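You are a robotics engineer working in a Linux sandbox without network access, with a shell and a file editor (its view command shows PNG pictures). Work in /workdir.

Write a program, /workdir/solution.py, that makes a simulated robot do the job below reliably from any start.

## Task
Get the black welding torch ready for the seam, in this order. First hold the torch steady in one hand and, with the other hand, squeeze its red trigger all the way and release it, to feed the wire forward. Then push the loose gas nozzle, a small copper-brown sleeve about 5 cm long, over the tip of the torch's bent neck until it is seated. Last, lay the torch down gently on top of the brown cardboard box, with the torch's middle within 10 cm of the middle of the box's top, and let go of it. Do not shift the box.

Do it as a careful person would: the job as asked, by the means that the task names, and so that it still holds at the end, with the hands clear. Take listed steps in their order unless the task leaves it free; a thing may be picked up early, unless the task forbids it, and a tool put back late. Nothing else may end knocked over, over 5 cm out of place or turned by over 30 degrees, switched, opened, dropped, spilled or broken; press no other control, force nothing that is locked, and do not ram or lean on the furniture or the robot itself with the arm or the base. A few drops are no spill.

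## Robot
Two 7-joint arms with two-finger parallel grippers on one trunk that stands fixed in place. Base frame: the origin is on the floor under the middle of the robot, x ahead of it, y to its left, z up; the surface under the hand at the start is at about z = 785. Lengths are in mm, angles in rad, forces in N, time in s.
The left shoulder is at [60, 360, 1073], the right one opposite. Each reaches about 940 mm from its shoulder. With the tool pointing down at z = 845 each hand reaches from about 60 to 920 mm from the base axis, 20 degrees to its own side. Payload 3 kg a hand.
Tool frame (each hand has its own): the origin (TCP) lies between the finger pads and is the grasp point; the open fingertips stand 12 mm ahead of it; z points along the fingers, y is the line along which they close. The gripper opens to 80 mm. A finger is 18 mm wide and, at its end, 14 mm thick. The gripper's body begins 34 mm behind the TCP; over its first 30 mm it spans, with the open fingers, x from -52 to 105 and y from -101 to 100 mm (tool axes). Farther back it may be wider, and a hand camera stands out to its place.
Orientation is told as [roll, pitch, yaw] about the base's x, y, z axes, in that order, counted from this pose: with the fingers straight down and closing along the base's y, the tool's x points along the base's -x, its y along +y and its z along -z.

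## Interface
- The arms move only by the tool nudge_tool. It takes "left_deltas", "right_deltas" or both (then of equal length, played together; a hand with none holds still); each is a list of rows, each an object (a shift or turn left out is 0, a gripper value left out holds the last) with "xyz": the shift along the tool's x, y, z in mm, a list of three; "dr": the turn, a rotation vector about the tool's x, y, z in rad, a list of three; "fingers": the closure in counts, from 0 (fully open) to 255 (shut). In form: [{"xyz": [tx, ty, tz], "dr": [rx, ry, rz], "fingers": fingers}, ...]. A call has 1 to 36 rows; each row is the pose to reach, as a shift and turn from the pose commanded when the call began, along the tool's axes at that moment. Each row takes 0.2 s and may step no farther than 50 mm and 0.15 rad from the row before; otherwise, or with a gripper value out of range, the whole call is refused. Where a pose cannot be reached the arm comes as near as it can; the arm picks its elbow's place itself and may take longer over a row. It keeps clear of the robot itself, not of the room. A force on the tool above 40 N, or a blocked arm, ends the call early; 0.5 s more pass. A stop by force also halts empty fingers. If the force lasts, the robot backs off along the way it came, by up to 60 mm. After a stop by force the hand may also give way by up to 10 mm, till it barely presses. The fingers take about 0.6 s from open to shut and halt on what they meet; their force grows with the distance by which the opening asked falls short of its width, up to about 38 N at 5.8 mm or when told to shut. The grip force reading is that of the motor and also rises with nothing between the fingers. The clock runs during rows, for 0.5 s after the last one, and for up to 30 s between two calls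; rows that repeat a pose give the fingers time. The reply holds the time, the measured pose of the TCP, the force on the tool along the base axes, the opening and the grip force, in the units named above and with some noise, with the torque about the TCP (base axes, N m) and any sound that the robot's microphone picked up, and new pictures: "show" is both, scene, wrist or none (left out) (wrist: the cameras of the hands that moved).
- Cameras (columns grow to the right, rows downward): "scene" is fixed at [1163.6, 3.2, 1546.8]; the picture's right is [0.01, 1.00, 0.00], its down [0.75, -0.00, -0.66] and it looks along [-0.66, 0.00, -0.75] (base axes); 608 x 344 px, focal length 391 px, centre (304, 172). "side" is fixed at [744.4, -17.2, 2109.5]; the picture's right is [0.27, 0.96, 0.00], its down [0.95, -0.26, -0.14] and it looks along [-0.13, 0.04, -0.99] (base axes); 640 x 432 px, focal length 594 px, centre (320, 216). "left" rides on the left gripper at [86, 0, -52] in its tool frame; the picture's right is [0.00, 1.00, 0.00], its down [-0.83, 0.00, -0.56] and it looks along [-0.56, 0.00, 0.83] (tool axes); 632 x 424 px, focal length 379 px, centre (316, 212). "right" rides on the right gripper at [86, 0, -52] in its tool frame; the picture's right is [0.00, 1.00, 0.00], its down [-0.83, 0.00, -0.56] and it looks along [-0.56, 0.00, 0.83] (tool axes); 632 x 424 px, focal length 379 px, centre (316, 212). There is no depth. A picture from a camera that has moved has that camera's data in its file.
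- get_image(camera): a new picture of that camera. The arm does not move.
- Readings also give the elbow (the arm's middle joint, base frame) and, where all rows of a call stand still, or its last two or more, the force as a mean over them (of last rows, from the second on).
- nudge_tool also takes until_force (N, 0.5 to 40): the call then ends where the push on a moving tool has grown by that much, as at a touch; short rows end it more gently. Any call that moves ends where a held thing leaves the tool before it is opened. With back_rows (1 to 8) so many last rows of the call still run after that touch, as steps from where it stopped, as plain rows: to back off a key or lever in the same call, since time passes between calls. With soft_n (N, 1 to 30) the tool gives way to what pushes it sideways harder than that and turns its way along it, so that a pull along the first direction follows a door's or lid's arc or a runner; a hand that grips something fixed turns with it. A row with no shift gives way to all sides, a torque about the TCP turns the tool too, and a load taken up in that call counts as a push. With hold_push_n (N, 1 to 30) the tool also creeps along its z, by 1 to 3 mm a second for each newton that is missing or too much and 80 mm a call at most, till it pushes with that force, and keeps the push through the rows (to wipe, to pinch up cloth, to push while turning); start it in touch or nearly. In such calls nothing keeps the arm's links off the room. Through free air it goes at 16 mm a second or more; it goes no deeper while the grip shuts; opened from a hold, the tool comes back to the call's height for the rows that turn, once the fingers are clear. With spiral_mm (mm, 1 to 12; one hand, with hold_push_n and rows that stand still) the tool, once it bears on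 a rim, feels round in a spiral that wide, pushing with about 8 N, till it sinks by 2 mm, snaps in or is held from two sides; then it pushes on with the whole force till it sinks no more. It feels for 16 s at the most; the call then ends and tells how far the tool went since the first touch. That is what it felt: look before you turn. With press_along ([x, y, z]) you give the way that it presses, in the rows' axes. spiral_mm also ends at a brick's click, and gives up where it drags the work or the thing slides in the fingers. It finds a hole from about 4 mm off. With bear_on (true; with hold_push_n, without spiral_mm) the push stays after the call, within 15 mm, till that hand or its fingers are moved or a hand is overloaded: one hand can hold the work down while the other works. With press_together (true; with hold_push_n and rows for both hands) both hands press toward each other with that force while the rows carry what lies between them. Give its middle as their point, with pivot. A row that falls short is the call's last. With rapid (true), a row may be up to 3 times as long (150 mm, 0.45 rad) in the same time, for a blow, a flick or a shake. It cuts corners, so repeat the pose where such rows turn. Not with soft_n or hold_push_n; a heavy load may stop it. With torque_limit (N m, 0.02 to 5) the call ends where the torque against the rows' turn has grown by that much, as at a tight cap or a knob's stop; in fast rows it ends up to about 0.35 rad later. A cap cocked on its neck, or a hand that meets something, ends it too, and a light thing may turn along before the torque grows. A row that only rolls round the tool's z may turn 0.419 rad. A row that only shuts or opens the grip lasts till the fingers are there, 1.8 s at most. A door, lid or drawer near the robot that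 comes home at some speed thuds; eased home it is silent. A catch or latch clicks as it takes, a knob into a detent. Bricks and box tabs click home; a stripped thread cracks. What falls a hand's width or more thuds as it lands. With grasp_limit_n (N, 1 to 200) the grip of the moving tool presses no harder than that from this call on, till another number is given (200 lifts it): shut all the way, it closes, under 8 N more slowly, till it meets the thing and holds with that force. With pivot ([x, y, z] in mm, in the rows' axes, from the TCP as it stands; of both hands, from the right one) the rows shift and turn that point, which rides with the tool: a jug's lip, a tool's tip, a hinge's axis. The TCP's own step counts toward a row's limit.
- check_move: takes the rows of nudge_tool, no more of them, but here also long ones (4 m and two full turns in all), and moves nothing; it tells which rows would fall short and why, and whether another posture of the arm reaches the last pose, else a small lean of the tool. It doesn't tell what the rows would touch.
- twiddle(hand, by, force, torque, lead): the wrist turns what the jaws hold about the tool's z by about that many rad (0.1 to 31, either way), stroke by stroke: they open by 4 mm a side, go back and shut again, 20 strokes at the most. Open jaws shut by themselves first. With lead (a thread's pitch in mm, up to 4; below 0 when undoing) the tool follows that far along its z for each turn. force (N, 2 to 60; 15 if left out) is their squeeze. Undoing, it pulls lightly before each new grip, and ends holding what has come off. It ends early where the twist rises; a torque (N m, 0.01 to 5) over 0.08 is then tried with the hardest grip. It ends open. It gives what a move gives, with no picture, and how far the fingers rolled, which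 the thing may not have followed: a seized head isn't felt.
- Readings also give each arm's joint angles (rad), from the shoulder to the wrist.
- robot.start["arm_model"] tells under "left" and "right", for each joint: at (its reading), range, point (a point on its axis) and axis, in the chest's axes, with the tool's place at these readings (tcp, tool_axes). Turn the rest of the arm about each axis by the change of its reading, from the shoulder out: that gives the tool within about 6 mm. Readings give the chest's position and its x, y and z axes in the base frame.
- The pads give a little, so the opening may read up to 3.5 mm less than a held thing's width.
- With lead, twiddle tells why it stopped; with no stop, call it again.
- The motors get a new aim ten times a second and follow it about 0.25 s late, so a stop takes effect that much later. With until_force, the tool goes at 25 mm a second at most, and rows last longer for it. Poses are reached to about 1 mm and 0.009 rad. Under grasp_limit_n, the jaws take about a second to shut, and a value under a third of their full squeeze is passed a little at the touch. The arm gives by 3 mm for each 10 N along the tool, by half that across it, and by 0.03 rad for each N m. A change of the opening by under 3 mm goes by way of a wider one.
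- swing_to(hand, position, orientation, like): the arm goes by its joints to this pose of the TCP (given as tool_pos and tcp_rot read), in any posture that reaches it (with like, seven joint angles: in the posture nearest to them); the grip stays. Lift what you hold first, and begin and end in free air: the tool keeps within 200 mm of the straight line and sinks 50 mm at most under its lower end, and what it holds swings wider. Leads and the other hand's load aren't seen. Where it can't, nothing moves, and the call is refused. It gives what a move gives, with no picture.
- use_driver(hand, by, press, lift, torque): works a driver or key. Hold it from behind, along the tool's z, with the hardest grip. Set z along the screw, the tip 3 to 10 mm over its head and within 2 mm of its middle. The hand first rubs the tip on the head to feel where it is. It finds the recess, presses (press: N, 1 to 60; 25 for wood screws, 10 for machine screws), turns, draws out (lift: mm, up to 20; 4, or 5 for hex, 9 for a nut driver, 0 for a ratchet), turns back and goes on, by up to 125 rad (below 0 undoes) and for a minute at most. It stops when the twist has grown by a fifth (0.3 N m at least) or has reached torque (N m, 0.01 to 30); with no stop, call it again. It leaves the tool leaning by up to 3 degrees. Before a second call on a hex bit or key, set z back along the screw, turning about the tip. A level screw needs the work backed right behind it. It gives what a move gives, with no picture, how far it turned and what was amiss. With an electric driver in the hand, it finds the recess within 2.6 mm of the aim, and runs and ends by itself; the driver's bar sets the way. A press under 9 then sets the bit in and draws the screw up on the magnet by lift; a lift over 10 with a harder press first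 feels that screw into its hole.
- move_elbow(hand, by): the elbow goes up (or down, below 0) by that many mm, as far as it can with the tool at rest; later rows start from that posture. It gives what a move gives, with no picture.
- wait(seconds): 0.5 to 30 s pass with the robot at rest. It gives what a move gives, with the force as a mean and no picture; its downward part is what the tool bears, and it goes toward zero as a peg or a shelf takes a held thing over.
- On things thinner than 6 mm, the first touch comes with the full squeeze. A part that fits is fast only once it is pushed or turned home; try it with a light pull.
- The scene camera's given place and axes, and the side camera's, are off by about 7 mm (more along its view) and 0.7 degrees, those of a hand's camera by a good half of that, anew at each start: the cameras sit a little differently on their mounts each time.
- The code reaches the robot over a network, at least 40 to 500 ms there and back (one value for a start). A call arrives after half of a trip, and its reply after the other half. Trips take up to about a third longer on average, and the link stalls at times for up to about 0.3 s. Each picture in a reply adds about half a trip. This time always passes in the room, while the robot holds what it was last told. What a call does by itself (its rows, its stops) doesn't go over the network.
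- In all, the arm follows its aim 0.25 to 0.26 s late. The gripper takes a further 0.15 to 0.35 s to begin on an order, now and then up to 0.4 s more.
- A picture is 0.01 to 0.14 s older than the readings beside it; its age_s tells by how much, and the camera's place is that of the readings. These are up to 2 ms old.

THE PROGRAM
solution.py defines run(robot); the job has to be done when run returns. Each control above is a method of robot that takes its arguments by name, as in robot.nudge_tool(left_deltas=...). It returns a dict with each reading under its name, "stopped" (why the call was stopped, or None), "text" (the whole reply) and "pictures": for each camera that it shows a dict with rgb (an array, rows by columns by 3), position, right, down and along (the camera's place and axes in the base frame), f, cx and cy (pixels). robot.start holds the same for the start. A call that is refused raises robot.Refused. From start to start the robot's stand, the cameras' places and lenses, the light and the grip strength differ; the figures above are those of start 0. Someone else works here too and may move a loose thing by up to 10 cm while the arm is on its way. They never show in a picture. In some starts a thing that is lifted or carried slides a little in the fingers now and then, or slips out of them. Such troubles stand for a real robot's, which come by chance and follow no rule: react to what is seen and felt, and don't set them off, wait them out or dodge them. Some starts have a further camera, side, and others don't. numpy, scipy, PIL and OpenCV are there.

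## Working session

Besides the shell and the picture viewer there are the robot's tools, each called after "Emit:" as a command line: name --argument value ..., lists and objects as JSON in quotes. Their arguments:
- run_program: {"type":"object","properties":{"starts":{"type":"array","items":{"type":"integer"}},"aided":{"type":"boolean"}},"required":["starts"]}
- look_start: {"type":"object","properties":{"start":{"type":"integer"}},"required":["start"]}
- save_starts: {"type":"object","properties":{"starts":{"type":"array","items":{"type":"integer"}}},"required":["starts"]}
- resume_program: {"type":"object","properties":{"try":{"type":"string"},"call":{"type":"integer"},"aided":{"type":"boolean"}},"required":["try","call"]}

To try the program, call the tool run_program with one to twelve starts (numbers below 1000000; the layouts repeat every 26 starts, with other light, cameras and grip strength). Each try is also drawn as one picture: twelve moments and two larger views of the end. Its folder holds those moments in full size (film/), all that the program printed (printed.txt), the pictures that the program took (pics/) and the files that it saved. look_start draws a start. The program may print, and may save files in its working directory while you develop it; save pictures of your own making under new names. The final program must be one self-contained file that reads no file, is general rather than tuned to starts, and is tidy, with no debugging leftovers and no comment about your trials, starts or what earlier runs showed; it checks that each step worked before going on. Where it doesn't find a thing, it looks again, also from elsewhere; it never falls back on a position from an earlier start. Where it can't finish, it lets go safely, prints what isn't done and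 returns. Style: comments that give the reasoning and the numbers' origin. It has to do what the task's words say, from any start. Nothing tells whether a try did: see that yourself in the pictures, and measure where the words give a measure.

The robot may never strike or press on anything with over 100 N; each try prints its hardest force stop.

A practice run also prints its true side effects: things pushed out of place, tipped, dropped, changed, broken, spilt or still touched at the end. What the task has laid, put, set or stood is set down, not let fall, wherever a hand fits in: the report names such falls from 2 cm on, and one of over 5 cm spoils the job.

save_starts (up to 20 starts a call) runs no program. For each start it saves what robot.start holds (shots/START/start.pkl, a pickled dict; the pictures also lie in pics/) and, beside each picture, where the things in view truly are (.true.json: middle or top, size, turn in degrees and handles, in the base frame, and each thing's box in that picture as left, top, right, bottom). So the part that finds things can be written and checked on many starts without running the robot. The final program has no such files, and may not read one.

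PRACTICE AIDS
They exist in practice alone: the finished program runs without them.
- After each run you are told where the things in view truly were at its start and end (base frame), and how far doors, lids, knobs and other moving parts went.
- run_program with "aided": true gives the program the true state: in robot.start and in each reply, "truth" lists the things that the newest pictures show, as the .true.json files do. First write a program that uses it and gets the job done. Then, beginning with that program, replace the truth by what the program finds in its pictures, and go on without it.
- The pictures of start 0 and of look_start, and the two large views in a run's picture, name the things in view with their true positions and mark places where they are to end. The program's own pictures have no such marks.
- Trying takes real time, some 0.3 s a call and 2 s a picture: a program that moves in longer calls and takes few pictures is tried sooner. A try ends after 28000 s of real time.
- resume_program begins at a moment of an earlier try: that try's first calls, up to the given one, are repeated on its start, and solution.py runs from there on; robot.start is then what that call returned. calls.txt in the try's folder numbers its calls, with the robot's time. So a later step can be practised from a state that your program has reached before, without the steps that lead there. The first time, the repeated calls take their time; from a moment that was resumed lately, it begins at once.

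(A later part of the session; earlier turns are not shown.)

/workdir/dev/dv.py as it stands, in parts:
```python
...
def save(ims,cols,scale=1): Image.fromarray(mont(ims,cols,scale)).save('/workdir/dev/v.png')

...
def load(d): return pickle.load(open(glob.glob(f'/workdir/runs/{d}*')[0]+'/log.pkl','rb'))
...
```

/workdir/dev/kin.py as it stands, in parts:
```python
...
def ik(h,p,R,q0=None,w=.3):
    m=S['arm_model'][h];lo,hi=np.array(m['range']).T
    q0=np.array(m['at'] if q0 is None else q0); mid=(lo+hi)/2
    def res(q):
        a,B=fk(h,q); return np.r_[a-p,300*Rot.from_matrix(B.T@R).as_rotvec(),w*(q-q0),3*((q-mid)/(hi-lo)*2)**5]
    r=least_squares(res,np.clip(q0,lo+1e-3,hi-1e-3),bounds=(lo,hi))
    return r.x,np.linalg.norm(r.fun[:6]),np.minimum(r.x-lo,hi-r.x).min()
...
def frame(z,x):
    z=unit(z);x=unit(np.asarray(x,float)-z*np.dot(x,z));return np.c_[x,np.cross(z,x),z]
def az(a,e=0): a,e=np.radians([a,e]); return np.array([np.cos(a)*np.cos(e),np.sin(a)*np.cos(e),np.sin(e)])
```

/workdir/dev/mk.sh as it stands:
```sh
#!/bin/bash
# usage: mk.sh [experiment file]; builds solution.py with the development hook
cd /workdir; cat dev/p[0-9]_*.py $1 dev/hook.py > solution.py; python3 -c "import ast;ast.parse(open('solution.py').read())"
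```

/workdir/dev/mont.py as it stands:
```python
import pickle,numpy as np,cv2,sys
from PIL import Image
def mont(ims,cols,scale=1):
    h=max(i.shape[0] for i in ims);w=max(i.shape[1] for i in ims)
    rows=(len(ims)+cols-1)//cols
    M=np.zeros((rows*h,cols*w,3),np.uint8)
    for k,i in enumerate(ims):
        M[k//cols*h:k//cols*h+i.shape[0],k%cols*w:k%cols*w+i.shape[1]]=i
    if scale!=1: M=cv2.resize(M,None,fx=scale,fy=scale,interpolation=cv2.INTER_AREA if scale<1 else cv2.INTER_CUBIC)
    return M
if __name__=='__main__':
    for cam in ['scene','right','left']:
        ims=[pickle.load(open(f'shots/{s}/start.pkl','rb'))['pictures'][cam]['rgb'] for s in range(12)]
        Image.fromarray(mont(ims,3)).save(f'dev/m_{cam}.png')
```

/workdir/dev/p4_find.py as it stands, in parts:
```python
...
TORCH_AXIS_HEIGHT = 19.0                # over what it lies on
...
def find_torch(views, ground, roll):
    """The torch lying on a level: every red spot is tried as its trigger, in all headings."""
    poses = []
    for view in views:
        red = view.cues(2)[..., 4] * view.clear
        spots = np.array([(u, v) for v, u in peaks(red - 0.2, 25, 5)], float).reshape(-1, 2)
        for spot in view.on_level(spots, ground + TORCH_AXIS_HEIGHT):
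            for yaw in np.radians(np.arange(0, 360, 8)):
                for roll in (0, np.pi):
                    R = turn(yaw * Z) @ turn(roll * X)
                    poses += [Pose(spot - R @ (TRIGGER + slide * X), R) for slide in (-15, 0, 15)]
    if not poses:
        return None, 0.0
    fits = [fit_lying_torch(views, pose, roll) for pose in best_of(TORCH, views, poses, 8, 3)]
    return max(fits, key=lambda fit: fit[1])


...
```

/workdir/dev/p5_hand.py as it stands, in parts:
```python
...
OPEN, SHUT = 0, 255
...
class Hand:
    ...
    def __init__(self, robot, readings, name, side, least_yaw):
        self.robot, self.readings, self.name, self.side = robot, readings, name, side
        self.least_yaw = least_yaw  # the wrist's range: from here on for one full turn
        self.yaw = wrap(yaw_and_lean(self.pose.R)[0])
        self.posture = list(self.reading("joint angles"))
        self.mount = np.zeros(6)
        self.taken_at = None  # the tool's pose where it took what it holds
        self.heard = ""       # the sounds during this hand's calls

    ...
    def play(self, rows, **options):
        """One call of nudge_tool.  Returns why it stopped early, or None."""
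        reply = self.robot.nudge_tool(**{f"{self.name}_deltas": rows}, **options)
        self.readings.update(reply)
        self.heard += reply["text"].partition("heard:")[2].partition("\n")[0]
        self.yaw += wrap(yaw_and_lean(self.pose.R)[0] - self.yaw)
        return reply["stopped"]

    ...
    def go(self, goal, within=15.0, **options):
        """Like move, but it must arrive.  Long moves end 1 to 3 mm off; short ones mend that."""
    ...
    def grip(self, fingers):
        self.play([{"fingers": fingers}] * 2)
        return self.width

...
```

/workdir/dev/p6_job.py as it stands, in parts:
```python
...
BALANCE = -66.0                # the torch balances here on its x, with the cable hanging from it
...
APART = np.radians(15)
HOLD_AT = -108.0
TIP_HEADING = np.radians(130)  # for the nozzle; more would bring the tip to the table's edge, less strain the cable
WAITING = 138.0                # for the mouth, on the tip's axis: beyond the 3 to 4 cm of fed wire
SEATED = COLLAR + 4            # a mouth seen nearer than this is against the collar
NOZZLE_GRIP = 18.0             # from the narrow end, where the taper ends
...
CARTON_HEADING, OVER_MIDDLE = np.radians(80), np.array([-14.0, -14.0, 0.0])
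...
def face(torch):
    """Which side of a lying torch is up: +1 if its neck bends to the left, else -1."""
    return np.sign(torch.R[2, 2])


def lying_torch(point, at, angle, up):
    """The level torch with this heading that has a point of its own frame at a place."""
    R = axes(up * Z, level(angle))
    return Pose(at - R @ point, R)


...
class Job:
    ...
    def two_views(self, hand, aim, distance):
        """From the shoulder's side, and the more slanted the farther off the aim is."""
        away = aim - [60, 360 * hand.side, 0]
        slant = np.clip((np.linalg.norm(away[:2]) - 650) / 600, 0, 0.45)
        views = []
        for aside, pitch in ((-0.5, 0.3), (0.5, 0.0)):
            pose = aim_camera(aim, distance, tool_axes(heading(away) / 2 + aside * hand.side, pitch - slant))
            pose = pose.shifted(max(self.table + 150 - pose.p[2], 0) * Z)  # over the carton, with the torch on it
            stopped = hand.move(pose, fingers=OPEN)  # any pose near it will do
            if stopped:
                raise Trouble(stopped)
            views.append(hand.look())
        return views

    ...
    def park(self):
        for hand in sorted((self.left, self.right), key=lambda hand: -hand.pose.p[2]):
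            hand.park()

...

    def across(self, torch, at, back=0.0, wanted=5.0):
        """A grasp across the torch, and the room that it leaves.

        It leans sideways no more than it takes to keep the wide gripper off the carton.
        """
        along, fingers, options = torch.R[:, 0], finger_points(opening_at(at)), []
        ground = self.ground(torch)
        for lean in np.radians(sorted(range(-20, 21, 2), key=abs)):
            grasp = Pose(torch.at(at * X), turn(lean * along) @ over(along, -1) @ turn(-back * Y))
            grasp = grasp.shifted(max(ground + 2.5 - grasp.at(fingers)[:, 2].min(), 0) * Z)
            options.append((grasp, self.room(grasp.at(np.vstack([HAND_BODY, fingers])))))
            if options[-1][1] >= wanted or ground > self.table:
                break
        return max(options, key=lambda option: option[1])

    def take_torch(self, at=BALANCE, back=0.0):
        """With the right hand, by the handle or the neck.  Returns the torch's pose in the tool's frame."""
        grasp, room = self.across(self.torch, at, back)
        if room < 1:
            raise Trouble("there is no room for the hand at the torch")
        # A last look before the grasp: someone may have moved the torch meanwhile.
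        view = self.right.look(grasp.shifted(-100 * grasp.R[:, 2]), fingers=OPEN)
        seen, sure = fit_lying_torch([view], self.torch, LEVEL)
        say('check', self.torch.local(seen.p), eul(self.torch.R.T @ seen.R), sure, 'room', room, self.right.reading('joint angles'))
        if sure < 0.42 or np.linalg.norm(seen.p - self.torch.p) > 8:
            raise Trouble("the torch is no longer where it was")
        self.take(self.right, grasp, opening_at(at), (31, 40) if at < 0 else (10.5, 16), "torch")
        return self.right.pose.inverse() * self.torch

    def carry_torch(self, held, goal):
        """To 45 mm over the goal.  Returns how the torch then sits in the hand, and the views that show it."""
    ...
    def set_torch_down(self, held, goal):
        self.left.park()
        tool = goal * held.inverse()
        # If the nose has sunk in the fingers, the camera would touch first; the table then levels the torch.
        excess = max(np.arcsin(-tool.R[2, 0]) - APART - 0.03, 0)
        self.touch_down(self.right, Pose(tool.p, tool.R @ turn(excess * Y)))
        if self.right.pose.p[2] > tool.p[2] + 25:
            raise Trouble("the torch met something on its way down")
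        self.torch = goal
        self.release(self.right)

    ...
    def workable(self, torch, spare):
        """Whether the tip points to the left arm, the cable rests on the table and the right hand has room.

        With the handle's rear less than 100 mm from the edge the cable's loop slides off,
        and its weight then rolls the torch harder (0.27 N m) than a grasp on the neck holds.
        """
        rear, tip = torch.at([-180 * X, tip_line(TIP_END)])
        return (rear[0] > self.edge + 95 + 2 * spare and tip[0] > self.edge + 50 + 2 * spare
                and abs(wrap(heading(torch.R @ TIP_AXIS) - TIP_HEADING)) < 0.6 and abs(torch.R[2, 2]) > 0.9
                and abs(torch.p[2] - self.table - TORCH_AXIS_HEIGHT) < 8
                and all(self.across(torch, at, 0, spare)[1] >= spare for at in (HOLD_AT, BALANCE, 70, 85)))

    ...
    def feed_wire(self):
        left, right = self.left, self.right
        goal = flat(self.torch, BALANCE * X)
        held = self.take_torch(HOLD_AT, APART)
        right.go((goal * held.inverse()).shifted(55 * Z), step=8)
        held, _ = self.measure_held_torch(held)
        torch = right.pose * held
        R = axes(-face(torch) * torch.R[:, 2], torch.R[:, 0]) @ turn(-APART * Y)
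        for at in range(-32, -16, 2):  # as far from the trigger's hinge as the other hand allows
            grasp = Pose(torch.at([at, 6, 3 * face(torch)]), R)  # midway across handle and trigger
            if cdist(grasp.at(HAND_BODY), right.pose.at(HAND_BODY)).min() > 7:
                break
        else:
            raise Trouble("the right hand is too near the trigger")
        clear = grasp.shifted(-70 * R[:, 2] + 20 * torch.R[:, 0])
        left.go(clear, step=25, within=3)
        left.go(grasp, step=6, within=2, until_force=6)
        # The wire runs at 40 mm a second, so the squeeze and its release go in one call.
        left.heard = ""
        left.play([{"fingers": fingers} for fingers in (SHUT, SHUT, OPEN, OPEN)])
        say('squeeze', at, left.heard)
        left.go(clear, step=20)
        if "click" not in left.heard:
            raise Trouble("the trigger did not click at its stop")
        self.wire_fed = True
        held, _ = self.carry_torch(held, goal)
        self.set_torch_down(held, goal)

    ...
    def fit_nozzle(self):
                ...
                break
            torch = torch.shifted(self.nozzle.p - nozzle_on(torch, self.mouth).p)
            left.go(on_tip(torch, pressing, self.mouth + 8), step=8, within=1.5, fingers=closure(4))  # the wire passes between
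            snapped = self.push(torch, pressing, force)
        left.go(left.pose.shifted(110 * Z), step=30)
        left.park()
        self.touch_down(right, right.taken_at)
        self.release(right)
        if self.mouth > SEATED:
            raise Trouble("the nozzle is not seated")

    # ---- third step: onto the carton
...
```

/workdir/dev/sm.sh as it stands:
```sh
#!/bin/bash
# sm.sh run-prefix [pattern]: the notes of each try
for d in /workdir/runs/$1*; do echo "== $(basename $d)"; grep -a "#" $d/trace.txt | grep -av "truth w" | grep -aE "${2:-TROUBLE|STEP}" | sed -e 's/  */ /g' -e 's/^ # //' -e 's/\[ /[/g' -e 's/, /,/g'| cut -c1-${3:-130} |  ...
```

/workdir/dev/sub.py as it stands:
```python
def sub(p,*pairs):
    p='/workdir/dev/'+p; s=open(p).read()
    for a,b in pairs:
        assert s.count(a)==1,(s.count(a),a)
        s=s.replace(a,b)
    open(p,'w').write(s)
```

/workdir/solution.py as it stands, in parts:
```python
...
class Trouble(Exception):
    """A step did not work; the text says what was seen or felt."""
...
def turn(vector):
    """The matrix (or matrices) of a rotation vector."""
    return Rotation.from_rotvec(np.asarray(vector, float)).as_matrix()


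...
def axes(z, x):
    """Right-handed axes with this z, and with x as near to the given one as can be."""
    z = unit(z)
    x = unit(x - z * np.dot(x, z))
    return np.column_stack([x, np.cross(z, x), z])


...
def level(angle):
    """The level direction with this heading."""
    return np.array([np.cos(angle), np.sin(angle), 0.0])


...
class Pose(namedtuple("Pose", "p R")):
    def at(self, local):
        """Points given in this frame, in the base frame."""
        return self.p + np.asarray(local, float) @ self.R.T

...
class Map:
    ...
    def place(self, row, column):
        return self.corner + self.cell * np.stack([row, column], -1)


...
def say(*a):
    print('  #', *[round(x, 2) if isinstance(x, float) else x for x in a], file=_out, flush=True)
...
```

```bash
cd /workdir; ls runs/024_start301 runs/023_start0; for r in 023_start0 023_start202 024_start301; do echo $r; grep -a -n "feed_wire" runs/$r/trace.txt | cut -c1-220 | tail -7; done; python3 - <<'EOF'
import pickle,numpy as np
S=pickle.load(open('/workdir/shots/0/start.pkl','rb'))
m=S['arm_model']['right']
print(np.round(m['point'],1)); print(np.round(m['tcp'],1))
import json,glob
t=json.load(open(sorted(glob.glob('/workdir/shots/0/pics/*side.true.json'))[0]))
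for x in (t if isinstance(t,list) else t.get('things',t)): print(json.dumps(x)[:400])
EOF
```

```text
runs/023_start0:
calls.txt
film
film.png
log.pkl
pics
printed.txt
solution.py
trace.txt

runs/024_start301:
calls.txt
film
film.png
log.pkl
pics
printed.txt
solution.py
trace.txt
023_start0
83: 63 171.9 l feed_wire              n12 [578.7 -26.7 906.5] [  3 -26 -96] F [-0.4, 0.7, 0.6] T [-0.01, 0.03, 0.0] w 79.7 0.2    
84: 64 177.2 l feed_wire              n15 [579.2 -77.3 848. ] [  3 -26 -96] F [-0.8, -1.0, -0.8] T [0.01, 0.03, -0.01] w 79.7 0.1    
85: 65 179.3 l feed_wire              n1  [579.5 -77.5 847.9] [  3 -26 -96] F [2.9, 0.0, -0.1] T [-0.06, 0.06, 0.05] w 43.0 37.2    ['heard: click']
86: 66 181.0 l grip<feed_wire         n2  [579.8 -77.6 848.8] [  3 -26 -97] F [-0.3, -0.5, 0.3] T [-0.05, 0.0, 0.0] w 80.1 0.0    
88: 67 183.0 l feed_wire              n6  [580.4 -26.6 907.3] [  3 -26 -97] F [0.0, 0.4, 0.0] T [0.0, 0.0, -0.04] w 80.1 0.1    
89: 68 184.2 r carry_torch<feed_wire  n2  [ 576.5 -156.3  861.1] [  0 -15  83] F [0.1, -0.3, -6.5] T [-0.27, -0.25, 0.22] w 36.5 38.3    
90: 69 186.0 r carry_torch<feed_wire  n5  [ 574.1 -158.2  860.8] [  4 -26  80] F [0.0, -0.7, -6.5] T [-0.32, -0.19, 0.25] w 36.5 37.7    
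023_start202
85: 65 188.7 l feed_wire              n12 [591.9 -27.3 904. ] [   2  -26 -100] F [0.5, 0.3, 0.6] T [-0.03, -0.01, -0.01] w 80.1 0.0    
86: 66 194.0 l feed_wire              n15 [586.8 -74.7 847.1] [  2 -26 -99] F [0.4, 0.3, -0.6] T [-0.05, -0.04, -0.01] w 80.1 0.1    
87: 67 196.1 l feed_wire              n1  [587.7 -74.9 847.2] [  3 -26 -99] F [1.4, -2.7, 1.4] T [-0.09, 0.0, -0.03] w 42.9 25.1    ['heard: click']
88: 68 197.8 l grip<feed_wire         n2  [587.7 -74.1 846.9] [  2 -26 -99] F [0.5, -0.5, 0.4] T [-0.01, -0.03, 0.0] w 80.0 0.1    
90: 69 200.0 l feed_wire              n6  [590.3 -24.4 906.6] [  2 -26 -99] F [-0.8, -0.2, -0.2] T [0.03, 0.0, -0.02] w 80.0 0.0    
91: 70 201.4 r carry_torch<feed_wire  n2  [ 580.7 -152.9  859.8] [  0 -15  80] F [-0.3, -0.2, -6.4] T [-0.23, -0.25, 0.24] w 36.4 24.8    
92: 71 203.3 r carry_torch<feed_wire  n5  [ 581.2 -154.3  860.4] [  3 -26  78] F [-0.2, -0.7, -6.0] T [-0.41, -0.16, 0.24] w 36.4 24.8    
024_start301
77: 62 167.5 l measure_held_torch<feed_wire n2  [ 590.4  137.7 1018.2] [  0 -23 -91] F [0.0, 0.5, 0.1] T [-0.02, 0.03, 0.02] w 80.0 0.0 pic   
79: 63 171.7 l feed_wire              n12 [599.8 -71.5 908.6] [ -5 -25 -96] F [0.3, -0.5, -0.7] T [-0.01, -0.01, -0.03] w 80.0 0.1    
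80: 64 176.9 l feed_wire              n15 [ 587.  -119.3  848.6] [ -5 -25 -96] F [0.0, 0.1, -0.9] T [0.0, 0.01, -0.02] w 80.0 0.1    
81: 65 179.4 l feed_wire              n4  [ 586.9 -119.3  848.5] [ -5 -25 -96] F [-0.7, -0.3, 0.2] T [0.0, -0.01, -0.02] w 80.0 0.0    ['heard: click']
83: 66 181.5 l feed_wire              n6  [599.7 -72.  908.5] [ -5 -25 -96] F [-0.1, -0.3, -0.3] T [0.01, -0.01, 0.02] w 80.0 0.1    
84: 67 182.8 r carry_torch<feed_wire  n2  [ 583.  -200.1  859.4] [  9 -15  78] F [-0.2, -1.0, -6.3] T [-0.23, -0.24, 0.24] w 36.6 36.8    
85: 68 184.8 r carry_torch<feed_wire  n5  [ 582.6 -200.2  859.4] [  4 -25  78] F [0.2, 0.5, -5.4] T [-0.34, -0.19, 0.28] w 36.6 37.2    
[[  60.  -360.     0. ]
 [  60.  -360.     0. ]
 [  13.1 -371.5  312.3]
 [  90.2 -344.9  324.8]
 [ 441.4 -226.8  194.6]
 [ 441.4 -226.8  194.6]
 [ 524.9 -199.    87.6]]
[ 524.9 -199.   -12.4]
{"name": "welding torch", "centre": [532.0, -74.0, 804.0], "size": [247.0, 37.0, 299.0], "yaw": -90.0, "tilt": 90, "foot_top_z": [783.0, 824.0], "box": [231, 131, 314, 291]}
{"name": "torch trigger", "centre": [552.0, -84.0, 803.0], "handles": [[557.0, -98.0, 803.0]], "moves": "turns", "axis": [0.01, 0.01, 1.0], "pivot": [542.0, -65.0, 803.0], "now": -0.0, "shut_open": [0.0, 8.0], "box": [259, 212, 277, 232]}
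{"name": "wire carton", "centre": [790.0, -10.0, 820.0], "size": [200.0, 200.0, 70.0], "yaw": -90.0, "tilt": 0, "foot_top_z": [785.0, 855.0], "box": [271, 259, 389, 378]}
{"name": "gas nozzle", "centre": [600.0, 220.0, 811.0], "size": [19.0, 19.0, 53.0], "yaw": -90.0, "tilt": 0, "foot_top_z": [785.0, 838.0], "box": [400, 200, 411, 211]}
{"name": "butt joint plate", "centre": [764.0, 240.0, 787.0], "size": [150.0, 50.0, 4.0], "yaw": -90.0, "tilt": 0, "foot_top_z": [785.0, 789.0], "box": [399, 254, 470, 294]}
{"name": "butt joint plate", "centre": [816.0, 240.0, 787.0], "size": [150.0, 50.0, 4.0], "yaw": -90.0, "tilt": 0, "foot_top_z": [785.0, 789.0], "box": [406, 277, 477, 317]}
{"name": "angle bracket", "centre": [787.0, -200.0, 804.0], "size": [100.0, 30.0, 30.0], "yaw": -90.0, "tilt": 0, "foot_top_z": [789.0, 819.0], "box": [219, 326, 269, 352]}
{"name": "fillet base plate", "centre": [770.0, -200.0, 787.0], "size": [130.0, 80.0, 4.0], "yaw": -90.0, "tilt": 0, "foot_top_z": [785.0, 789.0], "box": [210, 305, 277, 357]}
{"name": "box section offcut", "centre": [830.0, 442.0, 812.0], "size": [110.0, 80.0, 55.0], "yaw": 0.0, "tilt": 0, "foot_top_z": [785.0, 840.0], "box": [506, 248, 564, 308]}
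```

```bash
cd /workdir; python3 - <<'EOF'
import pickle
for r in ('023_start0','024_start306'):
    L=pickle.load(open(f'runs/{r}/log.pkl','rb'))
    print([(i,l['tag']) for i,l in enumerate(L) if 'tip' in l['tag'] or 'fit_nozzle' in l['tag'] or 'next_step' in l['tag']])
EOF
cat > dev/t5.py <<'EOF'
exec(open('/workdir/dev/dv.py').read())
ims=[]
for r in ('023_start0','024_start306'):
    L=load(r)
    ims+=[l['pic']['rgb'] for l in L if 'measure_tip' in l['tag']][:2]
save(ims,2,1)
EOF
python3 dev/t5.py
```

```text
[(31, '104 take_torch<fit_nozzle'), (32, '111 measure_tip<slide_on'), (33, '113 measure_tip<slide_on'), (34, '123 fit_nozzle'), (35, '125 fit_nozzle'), (40, '143 two_views<next_step'), (41, '145 two_views<next_step'), (49, '175 two_views<next_step'), (50, '177 two_views<next_step')]
[(36, '121 take_torch<fit_nozzle'), (37, '128 measure_tip<slide_on'), (38, '130 measure_tip<slide_on'), (39, '140 fit_nozzle'), (40, '142 fit_nozzle'), (45, '160 two_views<next_step'), (46, '162 two_views<next_step'), (52, '186 two_views<next_step'), (53, '188 two_views<next_step')]
```

View /workdir/dev/v.png

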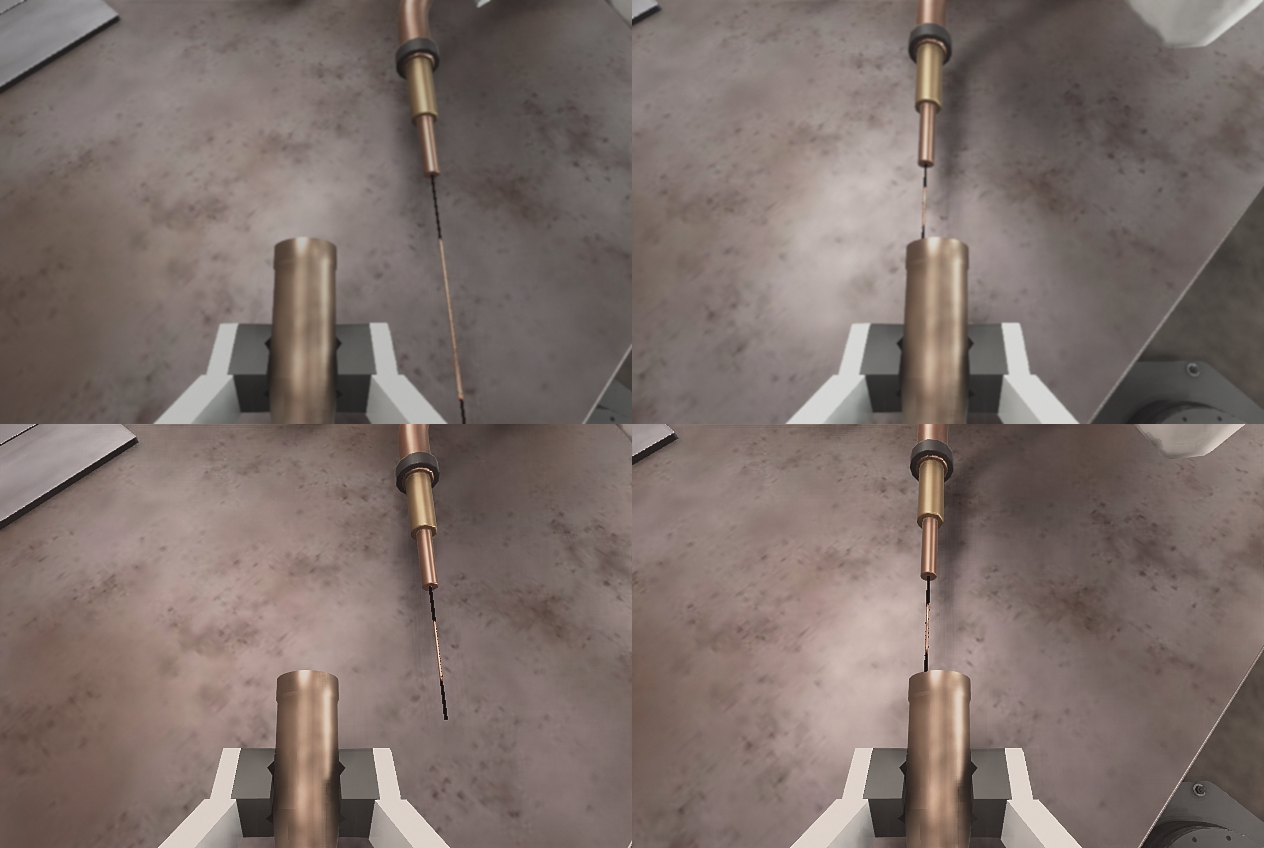

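```bash
cd /workdir; grep -a "carry_torch<lay_on" runs/024_start303/trace.txt | head -5 | cut -c1-250; grep -a "carry_torch<lay_on\|touch_down<set_torch" runs/024_start306/trace.txt | tail -4 | cut -c1-200; cat > dev/t6.py <<'EOF'
exec(open('/workdir/dev/kin.py').read())
from scipy.spatial.transform import Rotation as Rt
def T(v): return Rt.from_rotvec(v).as_matrix()
al=az(80)
for p in ([767,-59,918],[817,-109,918],[857,-109,918],[817,-9,918],[850,-20,918],[767,41,918]):
  out=[]
  for lean in (0,-6,-12,-20):
    R=T(np.radians(lean)*al)@frame([0,0,-1],-al)
    q,e,m=ik('right',np.array(p,float),R,[0.4,0.9,0,1.0,0,1.2,-1.0])
    out.append('%d: err %.1f elbow %.2f'%(lean,e,q[3]))
  print(p,round(float(np.hypot(p[0]-60,p[1]+360))),out)
EOF
python3 dev/t6.py
```

```text
275 616.9 r carry_torch<lay_on_carton n14 [ 606.3 -164.1  917.5] [ 0  1 86] F [-0.1, -0.8, -6.0] T [-0.04, -0.29, 0.22] w 34.5 41.6    
276 620.0 r carry_torch<lay_on_carton n13 [ 788.4 -116.7  918.6] [11  0 81] F [-0.8, -1.8, -6.1] T [-0.02, -0.3, 0.2] w 34.5 42.0    ['right hand out of reach, approached as far as the arm can: row 11 (row 11: the arm is stretched; short by 21.0 mm a
277 621.0 r carry_torch<lay_on_carton n4  [ 789.2 -117.   918.4] [11  0 81] F [0.0, -1.4, -7.3] T [0.01, -0.34, 0.19] w 34.5 41.9    ['right hand out of reach, approached as far as the arm can: row 1 (row 1: the arm is stretched; short by 7.0 mm and 
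278 621.9 r carry_torch<lay_on_carton n4  [ 788.4 -116.7  918.3] [11  0 81] F [-0.4, -0.4, -7.6] T [-0.04, -0.32, 0.21] w 34.5 42.1    ['right hand out of reach, approached as far as the arm can: row 1 (row 1: the arm is stretched; short by 7.0 mm an
305 688.7 r carry_torch<lay_on_carton n14 [ 606.9 -163.7  917.8] [ 0  2 87] F [0.7, -0.7, -6.9] T [-0.09, -0.33, 0.24] w 34.5 42.0    
196 441.1 r carry_torch<lay_on_carton n14 [ 579.3 -113.   919.1] [ 0  2 85] F [0.3, -0.3, -6.6] T [-0.03, -0.3, 0.2] w 34.4 35.1    
197 444.0 r carry_torch<lay_on_carton n12 [766.4 -58.2 916.6] [-2  0 80] F [-0.9, -1.1, -6.8] T [-0.03, -0.2, 0.09] w 34.4 35.0    
203 456.8 r touch_down<set_torch_down n5  [768.2 -60.8 893.5] [  3 -13  80] F [-0.8, -0.4, -6.3] T [-0.07, -0.2, 0.14] w 34.4 34.9    
204 459.2 r touch_down<set_torch_down n13 [767.8 -61.9 880.5] [  3 -13  80] F [-0.1, -0.7, -3.6] T [0.03, -0.15, 0.18] w 34.4 34.4  stopped in row 9 (right hand): the force on the tool changed by as m
[767, -59, 918] 768 ['0: err 0.0 elbow 1.11', '-6: err 0.0 elbow 1.26', '-12: err 0.0 elbow 1.38', '-20: err 0.0 elbow 1.50']
[817, -109, 918] 798 ['0: err 0.0 elbow 0.76', '-6: err 0.0 elbow 1.02', '-12: err 0.0 elbow 1.18', '-20: err 0.0 elbow 1.34']
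[857, -109, 918] 836 ['0: err 24.6 elbow 0.47', '-6: err 8.9 elbow 0.47', '-12: err 0.0 elbow 0.76', '-20: err 0.0 elbow 1.04']
[817, -9, 918] 834 ['0: err 23.7 elbow 0.47', '-6: err 9.1 elbow 0.47', '-12: err 0.0 elbow 0.72', '-20: err 0.0 elbow 1.01']
[850, -20, 918] 860 ['0: err 44.7 elbow 0.47', '-6: err 30.2 elbow 0.47', '-12: err 16.1 elbow 0.47', '-20: err 0.1 elbow 0.61']
[767, 41, 918] 813 ['0: err 6.0 elbow 0.47', '-6: err 0.0 elbow 0.79', '-12: err 0.0 elbow 1.00', '-20: err 0.0 elbow 1.18']
```

```bash
cd /workdir; cat > dev/ed.py <<'EOF'
import sys; sys.path.insert(0,'/workdir/dev')
from sub import sub
sub('p4_find.py',
("""                for roll in (0, np.pi):
                    R = turn(yaw * Z) @ turn(roll * X)
""","""                for up in (Z, -Z):
                    R = axes(up, level(yaw))
"""))
sub('p6_job.py',
("WAITING = 138.0                # for the mouth, on the tip's axis: beyond the 3 to 4 cm of fed wire\n",
 "WAITING = 135.0                # for the mouth, on the tip's axis: from there the camera sees the whole tip\n"),
("HOLD_AT = -108.0\n", "HOLD_AT = -108.0\nSQUEEZED = (39.0, 46.8)        # handle and trigger are 48.5 mm wide, and 46 or less with the trigger at its stop\n"),
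("""        # The wire runs at 40 mm a second, so the squeeze and its release go in one call.
        left.heard = ""
        left.play([{"fingers": fingers} for fingers in (SHUT, SHUT, OPEN, OPEN)])
        say('squeeze', at, left.heard)
        left.go(clear, step=20)
        if "click" not in left.heard:
            raise Trouble("the trigger did not click at its stop")
""","""        left.heard = ""
        left.play([{"fingers": SHUT}])
        squeezed = left.width
        left.grip(OPEN)
        say('squeeze', at, left.heard, squeezed)
        left.go(clear, step=20)
        if "click" not in left.heard or not SQUEEZED[0] < squeezed < SQUEEZED[1]:
            raise Trouble(f"the trigger did not click at its stop; the fingers shut to {squeezed} mm")
"""),
("""    def across(self, torch, at, back=0.0, wanted=5.0):
        \"\"\"A grasp across the torch, and the room that it leaves.

        It leans sideways no more than it takes to keep the wide gripper off the carton.
        \"\"\"
""","""    def across(self, torch, at, back=0.0, aside=0.0, wanted=5.0):
        \"\"\"A grasp across the torch that leans back and aside, and the room that it leaves.

        The lean aside changes by no more than it takes to keep the wide gripper off the carton.
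        \"\"\"
"""),
("for lean in np.radians(sorted(range(-20, 21, 2), key=abs)):", "for lean in sorted(np.radians(range(-20, 21, 2)), key=lambda lean: abs(lean - aside)):"),
("self.across(torch, at, 0, spare)[1]", "self.across(torch, at, wanted=spare)[1]"),
("def take_torch(self, at=BALANCE, back=0.0):", "def take_torch(self, at=BALANCE, back=0.0, aside=0.0):"),
("grasp, room = self.across(self.torch, at, back)", "grasp, room = self.across(self.torch, at, back, aside)"),
("if sure < 0.42 or np.linalg.norm(seen.p - self.torch.p) > 8:", "if sure < 0.42 or np.linalg.norm(seen.at(at * X) - self.torch.at(at * X)) > 6:"),
("""        if self.mouth > SEATED:
            raise Trouble("the nozzle is not seated")
""","""        if not snapped and self.mouth > SEATED:
            raise Trouble("the nozzle is not seated")
"""),
("""        self.left.park()
        held = self.take_torch()
        for _ in range(3):
            goal = lying_torch(OVER_MIDDLE, self.carton.p + TORCH_AXIS_HEIGHT * Z, CARTON_HEADING, face(self.torch))
            held, views = self.carry_torch(held, goal)
""","""        def place():
            return lying_torch(OVER_MIDDLE, self.carton.p + TORCH_AXIS_HEIGHT * Z, CARTON_HEADING, face(self.torch))

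        self.left.park()
        # Upright, the tool gets 805 mm from the shoulder at that height.  Leaning it brings
        # the wrist, 200 mm behind the fingers, nearer; 55 mm are kept in hand for levelling.
        far = np.linalg.norm((place().at(BALANCE * X) - self.right.shoulder)[:2])
        held = self.take_torch(aside=-max(far - 750, 0) / 200)
        for _ in range(3):
            goal = place()
            held, views = self.carry_torch(held, goal)
"""),
("away = aim - [60, 360 * hand.side, 0]", "away = aim - hand.shoulder"),
)
sub('p5_hand.py',
("        self.least_yaw = least_yaw  # the wrist's range: from here on for one full turn\n",
 "        self.shoulder = np.array([60.0, 360.0 * side, 1073.0])\n        self.least_yaw = least_yaw  # the wrist's range: from here on for one full turn\n"))
EOF
python3 dev/ed.py && dev/mk.sh && python3 -m pyflakes solution.py 2>&1 | head; python3 - <<'EOF'
# any loop or comprehension variable that shadows a parameter
import ast
t=ast.parse(open('/workdir/solution.py').read())
for f in ast.walk(t):
    if isinstance(f,ast.FunctionDef):
        ps={a.arg for a in f.args.args}
        for n in ast.walk(f):
            if isinstance(n,ast.For):
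                s={x.id for x in ast.walk(n.target) if isinstance(x,ast.Name)}&ps
                if s: print(f.name,s)
EOF
```

```text
python3.13: No module named pyflakes
```

Emit:
run_program --starts '[307,308,309,310,311,329]'

```text
start 307: the program ran to its end; ended at 451 s after 181 calls; force stops 0; side effects: none; picture: runs/025_start307/film.png
truly, at the start (base frame, mm): welding torch middle [581.0, -124.0, 804.0], turned -90.0 degrees; torch trigger middle [602.0, -134.0, 803.0], turned to -0.0 degrees (shut 0.0, open 8.0); wire carton middle [840.0, -60.0, 820.0], turned -90.0 degrees; gas nozzle middle [650.0, 170.0, 811.0], turned -90.0 degrees; fillet base plate middle [820.0, -250.0, 787.0], turned -90.0 degrees; angle bracket middle [837.0, -250.0, 804.0], turned -90.0 degrees
truly, at the end (base frame, mm): welding torch middle [782.0, -41.0, 865.0], turned -134.0 degrees; torch trigger middle [789.0, -62.0, 867.0], turned to -0.0 degrees (shut 0.0, open 8.0); wire carton middle [840.0, -60.0, 820.0], turned -90.0 degrees; torch cable middle [553.0, -641.0, 776.0]; gas nozzle middle [776.0, 126.0, 860.0], turned 45.0 degrees; fillet base plate middle [820.0, -250.0, 787.0], turned -90.0 degrees; angle bracket middle [837.0, -250.0, 804.0], turned -90.0 degrees; box section offcut middle [880.0, 392.0, 812.0], turned 0.0 degrees; butt joint plate middle [814.0, 190.0, 787.0], turned -90.0 degrees
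truly, parts that move: torch trigger turns from 0 (shut) to 8 (open) degrees: -0 at the start, -0 to 8 on the way, -0 at the end; near clamp arm turns from 0 (shut) to 85 (open) degrees: 1.3 at the start, 1.3 to 1.3 on the way, 1.3 at the end
The wire is fed, the nozzle is seated and the torch lies on the box.

start 308: the program ran to its end; ended at 465 s after 176 calls; force stops 0; side effects: none; picture: runs/025_start308/film.png
truly, at the start (base frame, mm): welding torch middle [531.0, -174.0, 804.0], turned -90.0 degrees; torch trigger middle [551.0, -184.0, 803.0], turned to -0.0 degrees (shut 0.0, open 8.0); wire carton middle [790.0, -110.0, 820.0], turned -90.0 degrees; gas nozzle middle [600.0, 120.0, 811.0], turned -90.0 degrees; butt joint plate middle [764.0, 140.0, 787.0], turned -90.0 degrees; butt joint plate middle [816.0, 140.0, 787.0], turned -90.0 degrees; angle bracket middle [787.0, -300.0, 804.0], turned -90.0 degrees; fillet base plate middle [770.0, -300.0, 787.0], turned -90.0 degrees; box section offcut middle [830.0, 342.0, 812.0], turned 0.0 degrees
truly, at the end (base frame, mm): welding torch middle [730.0, -91.0, 865.0], turned -132.0 degrees; torch trigger middle [738.0, -112.0, 867.0], turned to -0.0 degrees (shut 0.0, open 8.0); wire carton middle [790.0, -110.0, 820.0], turned -90.0 degrees; angle bracket middle [787.0, -300.0, 804.0], turned -90.0 degrees; fillet base plate middle [770.0, -300.0, 787.0], turned -90.0 degrees; box section offcut middle [830.0, 342.0, 812.0], turned 0.0 degrees; torch cable middle [506.0, -690.0, 777.0]; gas nozzle middle [717.0, 76.0, 860.0], turned 55.0 degrees; butt joint plate middle [764.0, 140.0, 787.0], turned -90.0 degrees
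truly, parts that move: torch trigger turns from 0 (shut) to 8 (open) degrees: -0 at the start, -0 to 8 on the way, -0 at the end; near clamp arm turns from 0 (shut) to 85 (open) degrees: 1.3 at the start, 1.3 to 1.3 on the way, 1.3 at the end; near clamp handle turns from 0 (shut) to 60 (open) degrees: -0 at the start, -0 to -0 on the way, -0 at the end
The wire is fed, the nozzle is seated and the torch lies on the box.

start 309: the program ran to its end; ended at 445 s after 188 calls; force stops 0; side effects: none; picture: runs/025_start309/film.png
truly, at the start (base frame, mm): welding torch middle [531.0, -124.0, 804.0], turned -90.0 degrees; torch trigger middle [552.0, -134.0, 803.0], turned to -0.0 degrees (shut 0.0, open 8.0); wire carton middle [790.0, -60.0, 820.0], turned -90.0 degrees; gas nozzle middle [600.0, 170.0, 811.0], turned -90.0 degrees; angle bracket middle [787.0, -250.0, 804.0], turned -90.0 degrees; fillet base plate middle [770.0, -250.0, 787.0], turned -90.0 degrees; butt joint plate middle [764.0, 190.0, 787.0], turned -90.0 degrees; butt joint plate middle [816.0, 190.0, 787.0], turned -90.0 degrees; box section offcut middle [830.0, 392.0, 812.0], turned 0.0 degrees
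truly, at the end (base frame, mm): welding torch middle [737.0, -38.0, 865.0], turned -134.0 degrees; torch trigger middle [744.0, -59.0, 867.0], turned to -0.0 degrees (shut 0.0, open 8.0); wire carton middle [790.0, -60.0, 820.0], turned -90.0 degrees; torch cable middle [505.0, -640.0, 777.0]; angle bracket middle [787.0, -250.0, 804.0], turned -90.0 degrees; box section offcut middle [830.0, 392.0, 812.0], turned 0.0 degrees; fillet base plate middle [770.0, -250.0, 787.0], turned -90.0 degrees; gas nozzle middle [730.0, 129.0, 860.0], turned 53.0 degrees; butt joint plate middle [764.0, 190.0, 787.0], turned -90.0 degrees; butt joint plate middle [816.0, 190.0, 787.0], turned -90.0 degrees
truly, parts that move: torch trigger turns from 0 (shut) to 8 (open) degrees: -0 at the start, -0 to 8 on the way, -0 at the end; near clamp arm turns from 0 (shut) to 85 (open) degrees: 1.3 at the start, 1.3 to 1.3 on the way, 1.3 at the end
The wire is fed, the nozzle is seated and the torch lies on the box.

start 310: the program ran to its end; ended at 411 s after 175 calls; force stops 0; side effects: none; picture: runs/025_start310/film.png
truly, at the start (base frame, mm): welding torch middle [532.0, -74.0, 804.0], turned -90.0 degrees; torch trigger middle [552.0, -84.0, 803.0], turned to -0.0 degrees (shut 0.0, open 8.0); wire carton middle [790.0, -10.0, 820.0], turned -90.0 degrees; gas nozzle middle [600.0, 220.0, 811.0], turned -90.0 degrees; angle bracket middle [787.0, -200.0, 804.0], turned -90.0 degrees; fillet base plate middle [770.0, -200.0, 787.0], turned -90.0 degrees; butt joint plate middle [764.0, 240.0, 787.0], turned -90.0 degrees; near frame rail middle [945.0, -158.0, 869.0], turned -90.0 degrees; butt joint plate middle [816.0, 240.0, 787.0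], turned -90.0 degrees
truly, at the end (base frame, mm): welding torch middle [733.0, 10.0, 865.0], turned -134.0 degrees; torch trigger middle [741.0, -11.0, 867.0], turned to -0.0 degrees (shut 0.0, open 8.0); wire carton middle [790.0, -10.0, 820.0], turned -90.0 degrees; torch cable middle [504.0, -590.0, 777.0]; gas nozzle middle [728.0, 178.0, 860.0], turned 53.0 degrees; butt joint plate middle [764.0, 240.0, 787.0], turned -90.0 degrees; angle bracket middle [787.0, -200.0, 804.0], turned -90.0 degrees; fillet base plate middle [770.0, -200.0, 787.0], turned -90.0 degrees; butt joint plate middle [816.0, 240.0, 787.0], turned -90.0 degrees
truly, parts that move: torch trigger turns from 0 (shut) to 8 (open) degrees: -0 at the start, -0 to 8 on the way, -0 at the end; near clamp arm turns from 0 (shut) to 85 (open) degrees: 1.3 at the start, 1.3 to 1.3 on the way, 1.3 at the end; near clamp handle turns from 0 (shut) to 60 (open) degrees: -0 at the start, -0 to -0 on the way, -0 at the end
The wire is fed, the nozzle is seated and the torch lies on the box.

start 311: the program ran to its end; ended at 402 s after 179 calls; force stops 0; side effects: none; picture: runs/025_start311/film.png
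truly, at the start (base frame, mm): welding torch middle [581.0, -124.0, 804.0], turned -90.0 degrees; torch trigger middle [602.0, -134.0, 803.0], turned to -0.0 degrees (shut 0.0, open 8.0); wire carton middle [840.0, -60.0, 820.0], turned -90.0 degrees; gas nozzle middle [650.0, 170.0, 811.0], turned -90.0 degrees; butt joint plate middle [814.0, 190.0, 787.0], turned -90.0 degrees; butt joint plate middle [866.0, 190.0, 787.0], turned -90.0 degrees; fillet base plate middle [820.0, -250.0, 787.0], turned -90.0 degrees; angle bracket middle [837.0, -250.0, 804.0], turned -90.0 degrees
truly, at the end (base frame, mm): welding torch middle [789.0, -37.0, 865.0], turned -136.0 degrees; torch trigger middle [795.0, -58.0, 867.0], turned to -0.0 degrees (shut 0.0, open 8.0); wire carton middle [840.0, -60.0, 820.0], turned -90.0 degrees; torch cable middle [553.0, -639.0, 776.0]; fillet base plate middle [820.0, -250.0, 787.0], turned -90.0 degrees; gas nozzle middle [788.0, 131.0, 859.0], turned 44.0 degrees; angle bracket middle [837.0, -250.0, 804.0], turned -90.0 degrees; box section offcut middle [880.0, 392.0, 812.0], turned 0.0 degrees; butt joint plate middle [814.0, 190.0, 787.0], turned -90.0 degrees
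truly, parts that move: torch trigger turns from 0 (shut) to 8 (open) degrees: -0 at the start, -0 to 8 on the way, -0 at the end; near clamp handle turns from 0 (shut) to 60 (open) degrees: -0 at the start, -0 to -0 on the way, -0 at the end
The wire is fed, the nozzle is seated and the torch lies on the box.

start 329: the program ran to its end; ended at 478 s after 184 calls; force stops 0; side effects: none; picture: runs/025_start329/film.png
truly, at the start (base frame, mm): welding torch middle [581.0, -124.0, 804.0], turned -90.0 degrees; torch trigger middle [602.0, -134.0, 803.0], turned to -0.0 degrees (shut 0.0, open 8.0); wire carton middle [840.0, -60.0, 820.0], turned -90.0 degrees; gas nozzle middle [650.0, 170.0, 811.0], turned -90.0 degrees; butt joint plate middle [814.0, 190.0, 787.0], turned -90.0 degrees; butt joint plate middle [866.0, 190.0, 787.0], turned -90.0 degrees; box section offcut middle [880.0, 392.0, 812.0], turned 0.0 degrees
truly, at the end (base frame, mm): welding torch middle [784.0, -37.0, 865.0], turned -135.0 degrees; torch trigger middle [791.0, -58.0, 867.0], turned to -0.0 degrees (shut 0.0, open 8.0); wire carton middle [840.0, -60.0, 820.0], turned -90.0 degrees; torch cable middle [552.0, -640.0, 776.0]; gas nozzle middle [782.0, 131.0, 859.0], turned 44.0 degrees; box section offcut middle [880.0, 392.0, 812.0], turned 0.0 degrees; fillet base plate middle [820.0, -250.0, 787.0], turned -90.0 degrees; angle bracket middle [837.0, -250.0, 804.0], turned -90.0 degrees; butt joint plate middle [814.0, 190.0, 787.0], turned -90.0 degrees
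truly, parts that move: torch trigger turns from 0 (shut) to 8 (open) degrees: -0 at the start, -0 to 8 on the way, -0 at the end; near clamp handle turns from 0 (shut) to 60 (open) degrees: -0 at the start, -0 to -0 on the way, -0 at the end
The wire is fed, the nozzle is seated and the torch lies on the box.
```

```bash
cd /workdir; dev/sm.sh 025 "TROUBLE|squeeze|push|entered|on tip|touch|middle on" 70
```

```text
== 025_start307
touch [-0.27 -1.2 7.48];squeeze -32 click 43.2;touch [-0.13 -0.03 3.08];entered 65.89 None;push 19.38 27.13 snap;on tip 40.83 40.95 score 5.78 0.87;touch [-1.2 0. 2.1];on tip 45.09 45.22 score 7.3 0.89;middle on the carton [-249.54 -30.9 -50.99];touch [-0.39 -0.99 4.72];middle on the carton [-58.61 15.78 14.49];
== 025_start308
touch [0.4 0.56 5.81];squeeze -30 click 43.1;touch [-0.56 0.47 3.9 ];entered 65.7 None;push 24.08 28.22 snap;on tip 39.68 39.5 score 6.14 0.78;touch [0.1 -1. 2.5];on tip 44.62 44.74 score 6.65 0.98;middle on the carton [-238.3 -37.43 -51.44];touch [-1.59 0.74 9.29];middle on the carton [-60.4 18.26 13.3 ];
== 025_start309
touch [0.09 -1.01 6.13];squeeze -32 click 43.0;touch [-0.9 -0.21 1.96];entered 66.31 None;push 18.02 25.26 ;on tip 54.56 54.47 score 6.52 0.74;push -0.11 16.03 snap;on tip 48.59 49.35 score 1.36 0.25;touch [0.5 -0.7 8.4];on tip 44.78 45.13 score 7.53 0.79;middle on the carton [-230.6 -53.92 -51.29];touch [1.53 0.23 0.19];middle on the carton [-54.28 18.52 14.46];
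== 025_start310
touch [-0.47 0.28 6.06];squeeze -32 click 43.3;touch [-0.98 0.51 2.19];entered 65.78 None;push 24.07 28.98 snap;on tip 42.19 44.1 score 7.26 0.87;touch [0.5 0.1 1.2];on tip 44.9 45.75 score 6.82 0.89;middle on the carton [-228.35 -29.78 -51.04];touch [0.15 -0.45 4.31];middle on the carton [-57.05 18.33 14.05];
== 025_start311
touch [-1. -0.16 4.45];squeeze -30 click 43.3;touch [0.82 -1.24 4.2 ];entered 68.36 None;push 29.03 28.48 snap;on tip 44.12 43.95 score 6.39 0.75;touch [0.3 1.8 2.1];on tip 43.66 44.34 score 7.66 0.78;middle on the carton [-248.75 -31.08 -50.4 ];touch [4.22 -1.14 -3.95];middle on the carton [-51.59 20.63 13.94];
== 025_start329
touch [0.05 0.5 2.53];squeeze -32 click 42.7;touch [-1.28 0.48 5.52];entered 65.06 None;push 21.21 27.54 snap;on tip 41.13 41.41 score 6.17 0.86;touch [1. -0.8 2.1];on tip 45.0 45.3 score 7.58 0.82;middle on the carton [-251.13 -31.49 -51.44];touch [0.4 -1.11 0.81];middle on the carton [-54.83 20.58 8.47];
```

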